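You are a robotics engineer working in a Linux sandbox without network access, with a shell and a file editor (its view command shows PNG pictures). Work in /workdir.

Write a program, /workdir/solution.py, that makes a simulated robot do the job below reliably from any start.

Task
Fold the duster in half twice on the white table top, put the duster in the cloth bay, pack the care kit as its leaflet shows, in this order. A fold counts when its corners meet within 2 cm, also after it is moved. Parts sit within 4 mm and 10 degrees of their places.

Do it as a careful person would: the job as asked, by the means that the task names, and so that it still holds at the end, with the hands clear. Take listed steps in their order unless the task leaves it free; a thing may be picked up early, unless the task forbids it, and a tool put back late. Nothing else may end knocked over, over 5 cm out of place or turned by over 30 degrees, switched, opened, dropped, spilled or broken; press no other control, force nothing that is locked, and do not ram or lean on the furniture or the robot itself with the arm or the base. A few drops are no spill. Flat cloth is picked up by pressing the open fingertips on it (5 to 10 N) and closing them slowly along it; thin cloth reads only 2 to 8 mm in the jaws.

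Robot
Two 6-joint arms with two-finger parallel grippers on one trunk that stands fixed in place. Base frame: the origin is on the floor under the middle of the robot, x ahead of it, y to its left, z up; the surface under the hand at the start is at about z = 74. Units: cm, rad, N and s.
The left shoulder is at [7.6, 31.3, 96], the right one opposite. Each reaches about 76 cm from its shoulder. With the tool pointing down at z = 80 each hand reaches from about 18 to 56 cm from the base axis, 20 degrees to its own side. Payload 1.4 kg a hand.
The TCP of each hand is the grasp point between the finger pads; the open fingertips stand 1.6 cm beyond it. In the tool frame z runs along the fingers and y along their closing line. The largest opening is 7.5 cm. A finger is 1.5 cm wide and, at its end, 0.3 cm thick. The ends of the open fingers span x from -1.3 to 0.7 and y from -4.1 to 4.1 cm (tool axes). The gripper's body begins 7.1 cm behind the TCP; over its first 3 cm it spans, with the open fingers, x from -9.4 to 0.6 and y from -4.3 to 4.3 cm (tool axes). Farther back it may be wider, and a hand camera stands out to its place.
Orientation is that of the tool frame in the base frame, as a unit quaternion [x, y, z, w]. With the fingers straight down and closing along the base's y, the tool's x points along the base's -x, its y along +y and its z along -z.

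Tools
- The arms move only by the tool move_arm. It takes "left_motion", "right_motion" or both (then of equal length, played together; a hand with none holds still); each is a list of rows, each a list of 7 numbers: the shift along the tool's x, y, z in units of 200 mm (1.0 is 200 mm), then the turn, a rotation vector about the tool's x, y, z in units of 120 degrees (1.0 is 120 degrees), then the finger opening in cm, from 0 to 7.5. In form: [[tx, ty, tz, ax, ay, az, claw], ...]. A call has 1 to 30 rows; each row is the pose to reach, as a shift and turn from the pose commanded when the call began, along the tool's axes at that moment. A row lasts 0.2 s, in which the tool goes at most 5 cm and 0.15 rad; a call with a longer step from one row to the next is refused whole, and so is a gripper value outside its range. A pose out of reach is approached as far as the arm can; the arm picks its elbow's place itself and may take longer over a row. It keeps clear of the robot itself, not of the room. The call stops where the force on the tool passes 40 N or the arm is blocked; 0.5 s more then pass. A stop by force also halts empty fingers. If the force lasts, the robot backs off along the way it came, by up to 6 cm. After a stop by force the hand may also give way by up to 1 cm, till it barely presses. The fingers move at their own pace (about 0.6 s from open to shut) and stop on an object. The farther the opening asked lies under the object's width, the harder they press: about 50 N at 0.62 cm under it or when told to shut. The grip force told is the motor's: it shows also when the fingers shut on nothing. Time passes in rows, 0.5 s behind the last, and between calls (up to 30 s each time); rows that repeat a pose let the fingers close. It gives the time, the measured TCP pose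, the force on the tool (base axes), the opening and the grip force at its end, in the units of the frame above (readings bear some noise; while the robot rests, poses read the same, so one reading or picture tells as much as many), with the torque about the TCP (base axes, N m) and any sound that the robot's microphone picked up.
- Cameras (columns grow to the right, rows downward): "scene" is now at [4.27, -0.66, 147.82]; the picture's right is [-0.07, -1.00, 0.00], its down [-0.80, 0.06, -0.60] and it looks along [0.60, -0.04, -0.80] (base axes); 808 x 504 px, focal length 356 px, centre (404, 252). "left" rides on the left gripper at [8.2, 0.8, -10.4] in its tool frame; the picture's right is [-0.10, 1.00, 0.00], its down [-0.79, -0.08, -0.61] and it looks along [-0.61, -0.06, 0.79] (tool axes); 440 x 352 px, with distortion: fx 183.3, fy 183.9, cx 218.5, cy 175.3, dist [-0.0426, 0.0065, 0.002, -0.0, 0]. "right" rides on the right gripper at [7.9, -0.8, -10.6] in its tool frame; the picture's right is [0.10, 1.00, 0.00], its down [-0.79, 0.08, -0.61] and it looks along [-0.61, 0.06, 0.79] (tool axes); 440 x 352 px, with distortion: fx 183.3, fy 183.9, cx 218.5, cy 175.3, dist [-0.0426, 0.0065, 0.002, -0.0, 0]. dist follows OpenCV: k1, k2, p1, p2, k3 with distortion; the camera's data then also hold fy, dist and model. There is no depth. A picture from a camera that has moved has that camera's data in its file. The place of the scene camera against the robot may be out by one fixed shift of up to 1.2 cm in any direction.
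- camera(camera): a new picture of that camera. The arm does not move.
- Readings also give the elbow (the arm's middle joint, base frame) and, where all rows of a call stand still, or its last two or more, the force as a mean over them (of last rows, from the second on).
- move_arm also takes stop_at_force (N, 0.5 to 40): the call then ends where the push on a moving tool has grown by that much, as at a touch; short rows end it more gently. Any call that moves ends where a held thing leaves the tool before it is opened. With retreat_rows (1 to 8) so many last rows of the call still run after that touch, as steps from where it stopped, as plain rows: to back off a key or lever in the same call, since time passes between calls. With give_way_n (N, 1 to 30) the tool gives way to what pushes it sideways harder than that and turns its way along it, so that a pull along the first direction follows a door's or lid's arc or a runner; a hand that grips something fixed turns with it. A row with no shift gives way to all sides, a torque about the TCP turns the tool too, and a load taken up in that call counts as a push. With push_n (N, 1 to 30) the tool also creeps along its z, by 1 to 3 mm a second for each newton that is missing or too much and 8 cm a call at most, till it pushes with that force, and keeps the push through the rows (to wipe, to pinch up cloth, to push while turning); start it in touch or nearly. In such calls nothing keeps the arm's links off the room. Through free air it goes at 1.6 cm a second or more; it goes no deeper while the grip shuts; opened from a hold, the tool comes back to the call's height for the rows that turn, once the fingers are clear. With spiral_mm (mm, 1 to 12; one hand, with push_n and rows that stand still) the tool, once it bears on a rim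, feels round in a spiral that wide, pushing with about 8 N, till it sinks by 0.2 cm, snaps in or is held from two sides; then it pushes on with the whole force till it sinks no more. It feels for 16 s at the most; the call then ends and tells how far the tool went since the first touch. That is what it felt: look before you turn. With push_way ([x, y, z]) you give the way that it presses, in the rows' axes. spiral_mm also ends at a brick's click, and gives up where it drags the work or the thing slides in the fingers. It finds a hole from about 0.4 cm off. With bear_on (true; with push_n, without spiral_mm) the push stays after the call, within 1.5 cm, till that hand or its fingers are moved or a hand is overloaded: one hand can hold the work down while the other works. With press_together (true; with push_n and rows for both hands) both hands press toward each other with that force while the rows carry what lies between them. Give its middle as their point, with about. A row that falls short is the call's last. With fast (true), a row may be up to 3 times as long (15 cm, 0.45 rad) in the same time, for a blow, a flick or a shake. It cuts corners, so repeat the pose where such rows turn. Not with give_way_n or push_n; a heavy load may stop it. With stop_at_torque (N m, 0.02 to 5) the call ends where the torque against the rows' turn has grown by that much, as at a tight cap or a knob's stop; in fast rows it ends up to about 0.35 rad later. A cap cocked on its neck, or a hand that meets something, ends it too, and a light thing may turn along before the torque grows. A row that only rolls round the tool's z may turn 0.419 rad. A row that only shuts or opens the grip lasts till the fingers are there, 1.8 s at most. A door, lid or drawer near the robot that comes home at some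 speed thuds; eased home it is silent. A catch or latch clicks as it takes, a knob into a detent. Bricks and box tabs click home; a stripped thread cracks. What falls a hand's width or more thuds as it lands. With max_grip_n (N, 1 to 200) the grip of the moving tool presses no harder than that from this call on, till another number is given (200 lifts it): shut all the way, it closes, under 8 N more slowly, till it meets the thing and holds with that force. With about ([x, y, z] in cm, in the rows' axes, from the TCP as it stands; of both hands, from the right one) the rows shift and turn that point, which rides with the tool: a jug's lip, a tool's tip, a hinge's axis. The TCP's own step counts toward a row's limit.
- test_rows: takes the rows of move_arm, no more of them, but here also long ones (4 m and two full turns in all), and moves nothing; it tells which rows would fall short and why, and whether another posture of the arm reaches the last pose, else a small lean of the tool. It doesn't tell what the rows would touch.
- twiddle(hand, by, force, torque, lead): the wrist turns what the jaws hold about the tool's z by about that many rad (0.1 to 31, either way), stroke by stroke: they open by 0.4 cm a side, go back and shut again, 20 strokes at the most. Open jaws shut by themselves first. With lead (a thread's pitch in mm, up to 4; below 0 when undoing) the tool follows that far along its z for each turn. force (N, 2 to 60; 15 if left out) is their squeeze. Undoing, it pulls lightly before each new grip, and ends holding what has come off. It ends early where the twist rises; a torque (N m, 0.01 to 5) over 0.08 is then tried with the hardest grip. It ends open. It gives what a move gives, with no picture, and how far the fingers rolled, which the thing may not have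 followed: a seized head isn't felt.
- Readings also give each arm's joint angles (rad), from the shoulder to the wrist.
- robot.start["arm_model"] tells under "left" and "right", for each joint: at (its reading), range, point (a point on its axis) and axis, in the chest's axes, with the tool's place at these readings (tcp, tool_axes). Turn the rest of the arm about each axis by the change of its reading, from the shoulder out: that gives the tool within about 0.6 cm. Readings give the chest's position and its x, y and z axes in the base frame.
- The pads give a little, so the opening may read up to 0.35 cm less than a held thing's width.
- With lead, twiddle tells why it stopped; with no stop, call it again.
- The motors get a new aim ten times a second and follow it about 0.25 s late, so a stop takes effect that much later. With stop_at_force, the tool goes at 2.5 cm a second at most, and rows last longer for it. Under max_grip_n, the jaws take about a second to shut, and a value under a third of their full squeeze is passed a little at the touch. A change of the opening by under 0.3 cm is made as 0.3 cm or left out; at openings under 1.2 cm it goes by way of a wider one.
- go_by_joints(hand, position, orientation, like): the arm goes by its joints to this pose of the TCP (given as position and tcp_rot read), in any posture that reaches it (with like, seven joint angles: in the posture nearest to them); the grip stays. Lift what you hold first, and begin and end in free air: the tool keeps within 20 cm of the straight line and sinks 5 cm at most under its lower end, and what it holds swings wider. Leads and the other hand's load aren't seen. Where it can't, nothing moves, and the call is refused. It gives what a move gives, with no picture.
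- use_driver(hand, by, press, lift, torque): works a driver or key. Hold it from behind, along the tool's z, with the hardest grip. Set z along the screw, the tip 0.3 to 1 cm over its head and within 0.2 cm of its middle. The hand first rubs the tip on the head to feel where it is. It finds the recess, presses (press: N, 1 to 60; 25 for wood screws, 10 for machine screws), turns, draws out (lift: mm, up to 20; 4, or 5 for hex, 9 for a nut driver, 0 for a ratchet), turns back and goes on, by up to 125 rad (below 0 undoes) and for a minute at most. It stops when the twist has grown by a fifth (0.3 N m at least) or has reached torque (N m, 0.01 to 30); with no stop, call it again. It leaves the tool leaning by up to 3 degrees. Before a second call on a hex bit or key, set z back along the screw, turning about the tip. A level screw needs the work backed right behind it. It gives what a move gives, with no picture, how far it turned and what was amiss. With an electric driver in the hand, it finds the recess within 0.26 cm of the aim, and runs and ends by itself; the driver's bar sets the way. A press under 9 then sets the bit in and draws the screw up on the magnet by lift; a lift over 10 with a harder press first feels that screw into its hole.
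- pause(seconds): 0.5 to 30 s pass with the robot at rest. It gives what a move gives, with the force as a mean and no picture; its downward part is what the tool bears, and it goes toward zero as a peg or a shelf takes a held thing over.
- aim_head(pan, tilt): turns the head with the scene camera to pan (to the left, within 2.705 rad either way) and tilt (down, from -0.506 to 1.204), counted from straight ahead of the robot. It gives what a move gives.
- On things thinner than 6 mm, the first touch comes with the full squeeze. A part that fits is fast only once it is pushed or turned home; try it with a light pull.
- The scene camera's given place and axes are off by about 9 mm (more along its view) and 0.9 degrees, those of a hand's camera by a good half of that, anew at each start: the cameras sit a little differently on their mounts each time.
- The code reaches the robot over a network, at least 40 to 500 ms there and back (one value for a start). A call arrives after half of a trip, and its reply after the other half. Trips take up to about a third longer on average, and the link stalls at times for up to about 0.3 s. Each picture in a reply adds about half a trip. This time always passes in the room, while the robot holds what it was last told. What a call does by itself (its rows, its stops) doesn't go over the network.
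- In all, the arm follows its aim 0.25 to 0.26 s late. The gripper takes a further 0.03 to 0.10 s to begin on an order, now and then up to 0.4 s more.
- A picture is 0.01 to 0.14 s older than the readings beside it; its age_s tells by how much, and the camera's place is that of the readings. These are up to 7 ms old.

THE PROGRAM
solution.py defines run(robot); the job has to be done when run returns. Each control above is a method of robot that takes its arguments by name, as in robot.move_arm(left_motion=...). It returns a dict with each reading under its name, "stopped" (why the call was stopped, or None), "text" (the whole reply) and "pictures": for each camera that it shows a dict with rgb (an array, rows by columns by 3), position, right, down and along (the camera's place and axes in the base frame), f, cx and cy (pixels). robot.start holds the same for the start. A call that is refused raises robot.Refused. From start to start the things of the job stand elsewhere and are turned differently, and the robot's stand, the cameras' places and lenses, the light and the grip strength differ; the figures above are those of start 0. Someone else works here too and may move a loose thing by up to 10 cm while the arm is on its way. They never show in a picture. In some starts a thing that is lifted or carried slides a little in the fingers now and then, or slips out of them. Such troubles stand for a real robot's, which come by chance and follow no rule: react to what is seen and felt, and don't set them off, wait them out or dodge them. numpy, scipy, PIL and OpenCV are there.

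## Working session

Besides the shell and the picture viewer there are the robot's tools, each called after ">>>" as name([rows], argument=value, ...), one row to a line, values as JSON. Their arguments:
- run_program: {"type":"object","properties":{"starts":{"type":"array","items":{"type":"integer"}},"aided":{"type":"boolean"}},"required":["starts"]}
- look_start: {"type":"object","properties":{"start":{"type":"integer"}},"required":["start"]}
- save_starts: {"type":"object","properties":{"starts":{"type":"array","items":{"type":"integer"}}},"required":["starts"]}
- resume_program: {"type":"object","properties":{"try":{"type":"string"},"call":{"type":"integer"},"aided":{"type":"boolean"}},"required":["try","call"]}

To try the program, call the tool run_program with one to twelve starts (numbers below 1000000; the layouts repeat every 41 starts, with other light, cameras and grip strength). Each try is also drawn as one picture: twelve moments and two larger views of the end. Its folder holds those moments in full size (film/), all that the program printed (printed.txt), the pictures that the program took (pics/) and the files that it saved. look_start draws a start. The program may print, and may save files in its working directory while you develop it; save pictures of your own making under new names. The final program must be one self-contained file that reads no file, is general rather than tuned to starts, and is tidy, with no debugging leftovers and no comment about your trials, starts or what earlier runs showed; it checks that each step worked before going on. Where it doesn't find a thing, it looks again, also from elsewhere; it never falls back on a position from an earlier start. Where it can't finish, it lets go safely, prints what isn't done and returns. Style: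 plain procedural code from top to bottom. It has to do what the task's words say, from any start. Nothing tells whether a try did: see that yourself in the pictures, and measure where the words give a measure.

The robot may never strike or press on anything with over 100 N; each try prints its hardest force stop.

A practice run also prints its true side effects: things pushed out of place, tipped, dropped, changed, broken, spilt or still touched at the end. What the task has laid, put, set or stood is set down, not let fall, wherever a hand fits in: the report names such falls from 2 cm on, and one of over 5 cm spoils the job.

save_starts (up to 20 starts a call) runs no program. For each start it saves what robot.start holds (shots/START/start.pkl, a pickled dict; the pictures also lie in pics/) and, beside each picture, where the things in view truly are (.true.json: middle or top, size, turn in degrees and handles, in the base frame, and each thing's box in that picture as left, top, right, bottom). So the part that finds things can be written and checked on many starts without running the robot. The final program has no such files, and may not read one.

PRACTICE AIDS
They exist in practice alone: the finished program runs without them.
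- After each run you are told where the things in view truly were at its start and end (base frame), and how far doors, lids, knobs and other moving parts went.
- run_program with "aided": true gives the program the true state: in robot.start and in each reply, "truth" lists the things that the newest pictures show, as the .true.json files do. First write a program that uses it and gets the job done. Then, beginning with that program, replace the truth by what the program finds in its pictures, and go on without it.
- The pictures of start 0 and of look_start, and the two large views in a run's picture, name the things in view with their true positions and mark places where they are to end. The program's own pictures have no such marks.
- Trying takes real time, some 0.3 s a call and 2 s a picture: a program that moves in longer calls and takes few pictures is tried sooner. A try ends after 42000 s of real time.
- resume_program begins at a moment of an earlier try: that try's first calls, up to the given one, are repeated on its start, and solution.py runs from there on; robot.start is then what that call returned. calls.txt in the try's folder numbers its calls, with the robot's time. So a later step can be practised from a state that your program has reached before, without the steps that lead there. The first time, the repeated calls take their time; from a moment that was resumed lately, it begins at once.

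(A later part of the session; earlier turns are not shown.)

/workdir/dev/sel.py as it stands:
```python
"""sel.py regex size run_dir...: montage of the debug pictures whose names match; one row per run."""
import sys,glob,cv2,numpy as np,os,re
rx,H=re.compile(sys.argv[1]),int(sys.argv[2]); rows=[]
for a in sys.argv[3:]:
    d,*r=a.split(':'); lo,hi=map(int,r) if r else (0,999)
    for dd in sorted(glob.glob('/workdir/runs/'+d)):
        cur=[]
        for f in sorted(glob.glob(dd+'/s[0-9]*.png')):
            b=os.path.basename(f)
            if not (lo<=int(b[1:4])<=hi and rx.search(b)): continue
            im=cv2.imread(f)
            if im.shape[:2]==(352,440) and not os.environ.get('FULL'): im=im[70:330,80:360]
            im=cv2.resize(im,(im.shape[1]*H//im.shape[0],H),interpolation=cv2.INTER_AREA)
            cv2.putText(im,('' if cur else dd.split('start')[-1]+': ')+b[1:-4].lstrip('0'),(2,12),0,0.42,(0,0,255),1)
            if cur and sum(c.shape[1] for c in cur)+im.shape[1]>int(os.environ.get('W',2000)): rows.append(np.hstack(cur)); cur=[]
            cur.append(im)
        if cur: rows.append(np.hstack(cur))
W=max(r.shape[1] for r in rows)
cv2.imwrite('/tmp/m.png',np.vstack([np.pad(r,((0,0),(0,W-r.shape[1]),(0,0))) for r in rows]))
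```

```bash
cd /workdir/dev && cat dbg2.py dbg3.py dbg4.py | head -220; cat ed.py; cat b.sh
```

```text
import pickle, builtins
_LOGF=open('log.txt','w')
def print(*a):
    builtins.print('%6.1f'%S.get('last',{}).get('time',0),*a,file=_LOGF); _LOGF.flush()
np.set_printoptions(suppress=True,precision=2,linewidth=200)
d=math.radians
_N=[0]
TN={'pot':'touch up pot','tin':'green beeswax tin','bottle':'worktop oil bottle','cork':'cork block',**{c:c+' filler stick' for c in ("black", "brown", "yellow", "white")}}
def tr():
    t=S.get('truth',{}).get('duster')
    return t and (t['own_corners'],t['lies_open'],t['top_z'])
def keep(cam,tag,pts=(),shapes=(),k=1):
    _N[0]+=1
    im=cv2.resize(cam['rgb'][:,:,::-1],None,fx=k,fy=k,interpolation=cv2.INTER_CUBIC).copy()
    for p in pts:
        u=(project(cam,p)+.5)*k-.5; cv2.drawMarker(im,(int(round(u[0])),int(round(u[1]))),(255,0,0),cv2.MARKER_CROSS,9,1)
    for sh,pose in shapes:
        _,px,_,ok=edges_seen(sh,cam,pose[0][None],pose[1])
        for u in (px[ok]+.5)*k-.5: cv2.circle(im,(int(round(u[0])),int(round(u[1]))),0,(255,255,0),-1)
    cv2.imwrite(f's{_N[0]:03d}_{tag}.png',im if cam['name']=='scene' else im[::-1,::-1])
def snap(name='scene',tag=''):
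    c=picture(name); keep(c,name+tag); print('snap',_N[0],name,tag,tr()); return c
def st(h,tag=''):
    l=S['last']; print(tag,h,'p',S['pose'][h][0],'aim',S['aim'][h][0],'F',l[h+'_ft_force'],'T',l[h+'_wrist_torque'],'gap',l[h+'_finger_gap'],l[h+'_gripper_force'],l['stopped'])
def top(tag='',cam=None,pts=(),k=7,c=None):
    cam=cam or picture('scene'); _N[0]+=1
    c=c if c is not None else S['zone']['middle']
    x1,y1=c[0]+25,c[1]+25
    X,Y=np.meshgrid(x1-np.arange(50*k)/k,y1-np.arange(50*k)/k,indexing='ij')
    im=sample(cam['rgb'],project(cam,np.stack([X,Y,0*X+74.2],-1)))[:,:,::-1].copy()
    t=S['truth'].get('duster')
    if t:
        for i,q in enumerate(t['own_corners']): cv2.putText(im,str(i),(int((y1-q[1])*k)-4,int((x1-q[0])*k)+4),0,0.5,(255,0,0),1)
    for q in pts: cv2.drawMarker(im,(int((y1-q[1])*k),int((x1-q[0])*k)),(0,160,0),cv2.MARKER_CROSS,9,1)
    cv2.imwrite(f's{_N[0]:03d}_{tag}.png',im)
    print('top',_N[0],tag,tr())
    return cam
def dist():
    if not tr(): return
    C=np.array(tr()[0]); print('   dist',[round(norm(C[i]-C[j]),1) for i,j in((0,1),(1,2),(2,3),(3,0),(0,2),(1,3))])
def dump(tag):
    pickle.dump({k:v for k,v in S.items() if k not in('robot','last')},open(f'state_{tag}.pkl','wb'))

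def top(tag='',cam=None,outline=None,k=6,c=None,pts=()):
    cam=cam or picture('scene'); _N[0]+=1
    c=c if c is not None else S['zone']+[14,0]
    x1,y1=c[0]+24,c[1]+25
    X,Y=np.meshgrid(x1-np.arange(48*k)/k,y1-np.arange(50*k)/k,indexing='ij')
    im=sample(cam['rgb'],project(cam,np.stack([X,Y,0*X+74.2],-1)))[:,:,::-1].copy()
    px=lambda q:(int((y1-q[1])*k),int((x1-q[0])*k))
    t=S['truth'].get('duster'); off=gauge()
    if t:
        for i,q in enumerate(t['own_corners']):
            u=px(np.array(q[:2])+off); cv2.putText(im,str(i),(u[0]-4,u[1]+4),0,0.45,(255,0,0),1)
    if outline is not None:
        for q in corners_of(outline):
            if q['flaw']<1.5: cv2.line(im,px(q['tip']-q['inward']*2.5),px(q['tip']-q['inward']*1),(0,160,0) if q['flaw']<1 else (0,0,255),2)
    for q in pts: cv2.drawMarker(im,px(q),(0,160,0),cv2.MARKER_CROSS,9,1)
    cv2.imwrite(f's{_N[0]:03d}_T{tag}.png',im)
    print('top',_N[0],tag,tr(),'area',outline is not None and round(area_of(outline)), dists())
    return cam
def gauge():
    t=S['truth'].get('care kit caddy')
    if t and 'gauge' not in S: S['gauge']=S['caddy'][0][:2]-t['centre'][:2]
    return S.get('gauge',np.zeros(2))
def dists():
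    if not tr(): return
    C=np.array(tr()[0]); return [round(norm(C[i]-C[j]),1) for i,j in((0,1),(1,2),(2,3),(3,0),(0,2),(1,3))]
def near_corner(p):
    if not tr(): return
    E=np.array(tr()[0])[:,:2]+gauge()-p; i=int(np.linalg.norm(E,axis=1).argmin()); return i,E[i].round(1)
def resume(robot,run,tag):
    begin(robot); keepers={k:S[k] for k in('robot','last')}
    S.update(pickle.load(open(f'/workdir/runs/{run}/state_{tag}.pkl','rb'))); S.update(keepers); note(robot.start)
def mark(tag):
    note(S['robot'].pause(seconds=0.5)); dump(tag); print('MARK',tag)
def watch(hand, tag):
    keep(look(hand), hand + '_' + tag.replace(' ', '')); print(tag, tr(), dists(), gap(hand), 'tip', tip_of(hand))
def pairs(ahead):
    if not tr(): return
    C=np.array(tr()[0]); A=np.array([[*ahead,0],[*left_of(ahead),0],[0,0,1]]); m=C.mean(0); m[2]=74
    return 'in frame', ((C-m)@A.T).round(1).tolist()
def variant():
    import os
    for k in range(1000):
        try: os.mkdir(f'/tmp/variant/{k}'); return k
        except FileExistsError: pass
def set_layers(outline):
    if not tr(): return
    C=np.array(tr()[0]); o=np.argsort(C[:,0]); far,near=list(o[2:]),list(o[:2])
    mate={f:next((n for n in near if (n-f)%2),near[0]) for f in far}
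    far.sort(key=lambda f:C[f,2]+C[mate[f],2])
    S['layers']=[far[0],far[1],mate[far[1]],mate[far[0]]]
def layers(ahead):
    if not tr() or 'layers' not in S: return
    S['truth']={t['name']:t for t in S['last'].get('truth',[])} if S['last'].get('truth') and 0 else S['truth']
    C=np.array(tr()[0])[S['layers']]; A=np.array([[*ahead,0],[*left_of(ahead),0],[0,0,1]])
    return ' '.join('(%.1f %.1f %.1f)'%tuple(v) for v in ((C-C[0])@A.T)[1:])+' max %.1f'%max(dists())
def sample_view(view,tag,ahead):
    _N[0]+=1
    pickle.dump(dict(view={k:view.get(k) for k in('pose','f','c','dist','rgb','name','gap','tool')},truth=tr(),gauge=gauge(),
        S={k:v for k,v in S.items() if k in('fix','own gripper','caddy','table','parts','layers','open corner','zone','far','pose','felt table')}),open(f'v{_N[0]:03d}_{tag}.pkl','wb'))
    keep(view,tag); print(tag.upper(),layers(ahead))
def strip_err(ahead):
    if not tr(): return
    C=np.array(tr()[0]); A=np.array([[*ahead,0],[*left_of(ahead),0],[0,0,1]]); Q=(C-C.mean(0))@A.T
    o=np.argsort(-Q[:,1]); out=[]
    for pair in (o[:2],o[2:]):
        b,t=sorted(pair,key=lambda i:C[i,2]); out.append('(%.1f %.1f %.1f)'%tuple(Q[t]-Q[b]))
    return ' '.join(out)
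def side_view(hand,corner,ahead,yaw,pitch,tag):
    S['grip'][hand]=OPEN
    R=tool(yaw,pitch); cam=R@np.array([8.0,0,-12.1])
    ok=travel({hand:[holding(hand,corner+heading(yaw)*(1.5),2.6,R)]})
    view=look(hand); S['far']=(corner,ahead); sample_view(view,tag,ahead)
def samples1(end,ahead):
    S.pop('layers',None); S['ahead']=ahead
    watch('left','released'); watch('right','released'); print('FOLDED',strip_err(ahead))
def samples2(end,ahead,width):
    S['ahead']=ahead
    watch('left','released'); print('RELEASED',layers(ahead))
def ironed(hand,tip,outward):
    play([{hand:(S['aim'][hand][0]-at(outward*3.0,0),S['aim'][hand][1],OPEN)}]*4)
    view=look(hand); S['far']=(tip,outward); sample_view(view,('one' if S['folds']==1 else 'two')+hand,S['ahead'])
    print('IRONED',hand,strip_err(S['ahead']) if S['folds']==1 else layers(S['ahead']), 'moved', near_corner(tip))

def uvz(p):
    O, U = S['frame']
    q = np.atleast_2d(p) - at(O, 74)
    return np.stack([q[:, :2] @ U, q[:, :2] @ -left_of(U), q[:, 2]], 1).round(1).tolist()

def state(tag):
    if not tr(): return
    C = np.array(tr()[0])[S['layers']] + at(gauge(), 0)
    print(tag, uvz(C), 'L', uvz(tip_of('left')), gap('left'), 'max', max(dists()))

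def set_layers(U):
    C = np.array(tr()[0]); o = np.argsort(C[:, :2] @ U); far, near = list(o[2:]), list(o[:2])
    mate = {f: next((n for n in near if (n - f) % 2), near[0]) for f in far}
    far.sort(key=lambda f: C[f, 2] + C[mate[f], 2])
    S['layers'] = [far[0], far[1], mate[far[1]], mate[far[0]]]

def samples2(tag, O=None, U=None):
    keep(look('left'), 'f2' + tag)
    if O is not None:
        S['frame'] = (O, U); set_layers(U)
    state(tag.upper())

def packet_views(outline):
    middle, diagonal = diagonal_of(outline)
    U = heading(S['open corner'] + math.pi / 4); V = -left_of(U); S['far'] = (middle, diagonal, outline)
    S['grip']['left'] = OPEN
    for k, (tag, u, v, z, yaw, pitch) in enumerate((('pktop', 3, 0, 6.5, 0, 0.15), ('pklow', 3.5, 1, 2.8, 0, 0.45), ('pkcorner', 5.4, 5.4, 3, -0.785, 0.15))):
        pose = holding('left', middle + u * U + v * V, z, tool(angle_of(-U) + yaw, pitch))
        if clearance(placed(hand_points(OPEN), pose), obstacles(('duster',))) > 0.5:
            travel({'left': [pose]}) if k else go_over('left', pose)
            sample_view(look('left'), tag, U)
    withdraw(['left'])

def samples1(end, ahead):
    S.pop('layers', None); S['ahead'] = ahead; S['far'] = (end, ahead)
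    S['grip'].update(left=OPEN, right=OPEN)
    travel(facing(end, ahead, 25, [(2, 4.0)] * 2))
    for hand in SIDE: sample_view(look(hand), 'one' + hand, ahead)
    print('FOLDED', strip_err(ahead))


def hanging(tag, hands):
    keep(picture('scene'), 'hang' + tag)
    if tr():
        C = np.array(tr()[0]) + at(gauge(), 0)
        print('HANG', tag, len(hands), 'below', (tip_of(list(hands)[0])[2] - C[:, 2]).round(1), dists())

def patted(tag, corners):
    return
    for hand in corners:
        keep(look(hand), 'pat' + tag + hand)
        print('   pat', tag, hand, tip_of(hand) - at(corners[hand]['tip'], 74), S['last'][hand + '_ft_force'],
              tr() and [(np.array(c) + at(gauge() - corners[hand]['tip'], -74)).round(1).tolist() for c in tr()[0] if norm(c[:2] - corners[hand]['tip']) < 9])

def samples3(tag):
    for hand in SIDE: keep(look(hand), 'sq' + tag + hand)
    print('SQ', tag, layers(heading(0)), gap('left'), gap('right'), tip_of('left'), tip_of('right'), tr() and tr()[0][S['layers'][0]])

def tent(tag, ahead):
    sample_view(look('left'), 'tent' + tag, ahead) if tag == 'raised' else keep(look('left'), 'tent' + tag)
    if tag in ('raised', 'up'): keep(look('right'), 'tentR' + tag)
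    if tr():
        A = np.array([[*ahead, 0], [*-left_of(ahead), 0], [0, 0, 1]]); O = at(tip_of('left')[:2], 74)
        C = np.array(tr()[0])[S['layers']] + at(gauge(), 0)
        print('TENT', tag, 'top/bottom', ((C[2:] - O) @ A.T).round(1).tolist(), 'tipz %.2f' % (tip_of('left')[2] - 74), 'K', ((tip_of('right') - O) @ A.T).round(1), 'F', S['last']['left_ft_force'][2], gap('left'), gap('right'), 'far', C[0].round(1))

def near_corner3(p):
    if not tr(): return
    E = np.array(tr()[0]) + at(gauge(), 0) - p; i = int(np.linalg.norm(E, axis=1).argmin()); return i, E[i].round(1).tolist()

def show(tag, a):
    keep(look('left'), 'L' + tag)
    if not tr(): return
    A = np.array([[*a, 0], [*-left_of(a), 0], [0, 0, 1]]); O = at(S['P0'], 74)
    C = np.array(tr()[0])[S['layers']] + at(gauge(), 0)
    print('SHOW', tag, 'top/bot', ((C[2:] - O) @ A.T).round(1).tolist(), 'L', ((tip_of('left') - O) @ A.T).round(1), 'K', ((tip_of('right') - O) @ A.T).round(1),
          'in tool', ((C[2:] - tip_of('left')) @ S['pose']['left'][1]).round(1).tolist(), 'F', S['last']['left_ft_force'][2], gap('left'), gap('right'), 'far', ((C[:2] - O) @ A.T).round(1).tolist())


def more_views(hand, corner):
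    S['far'] = {hand: corner}; S['grip'][hand] = OPEN; lv = level_at(corner['tip'] + 5 * corner['inward'])
    for k, (inside, height, pitch) in enumerate(((6.5, 2.4 + 8 * lv, 0.62 - 0.5 * lv), (8, 2.2 + 3 * lv, 0.15), (7, 2.2 + 3 * lv, -0.3))):
        spot = corner['tip'] + inside * corner['inward']
        yaw = bearing(hand, spot) + np.clip(wrap(angle_of(corner["inward"]) - bearing(hand, spot)), -1.7, 1.7)
        pose = holding(hand, spot, height, tool(yaw, pitch))
        travel({hand: [pose] * 2}) if k else approach({hand: pose})
        sample_view(look(hand), 'mv%d_%d%s' % (k, S['folds'], hand), heading(S.get('open corner', 0) - math.pi / 4))
def sub(f,a,b,n=1):
    s=open('/workdir/dev/'+f).read(); assert s.count(a)>=1,(f,a); open('/workdir/dev/'+f,'w').write(s.replace(a,b) if n==0 else s.replace(a,b,n))
def func(f,name,new):
    """replaces the top-level function name by new text"""
    import re
    s=open('/workdir/dev/'+f).read(); i=s.index('def '+name+'(')
    m=re.search(r'\n\n\n(?=\S)',s[i:]); j=i+m.start() if m else len(s)
    open('/workdir/dev/'+f,'w').write(s[:i]+new.strip('\n')+s[j:] if new.strip() else s[:i]+s[j+3:])
#!/bin/bash
# b.sh regex_for_log regex_for_pics height runs...
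cd /workdir/dev; date; L=$1; P=$2; H=$3; shift 3
for r in "$@"; do for d in ../runs/$r*; do echo == $d; grep -E "$L" $d/log.txt | cut -c1-230; grep -A12 Traceback $d/printed.txt | tail -4; done; done
W=1900 python3 sel.py "$P" $H $(for r in "$@"; do echo "$r*"; done)
```

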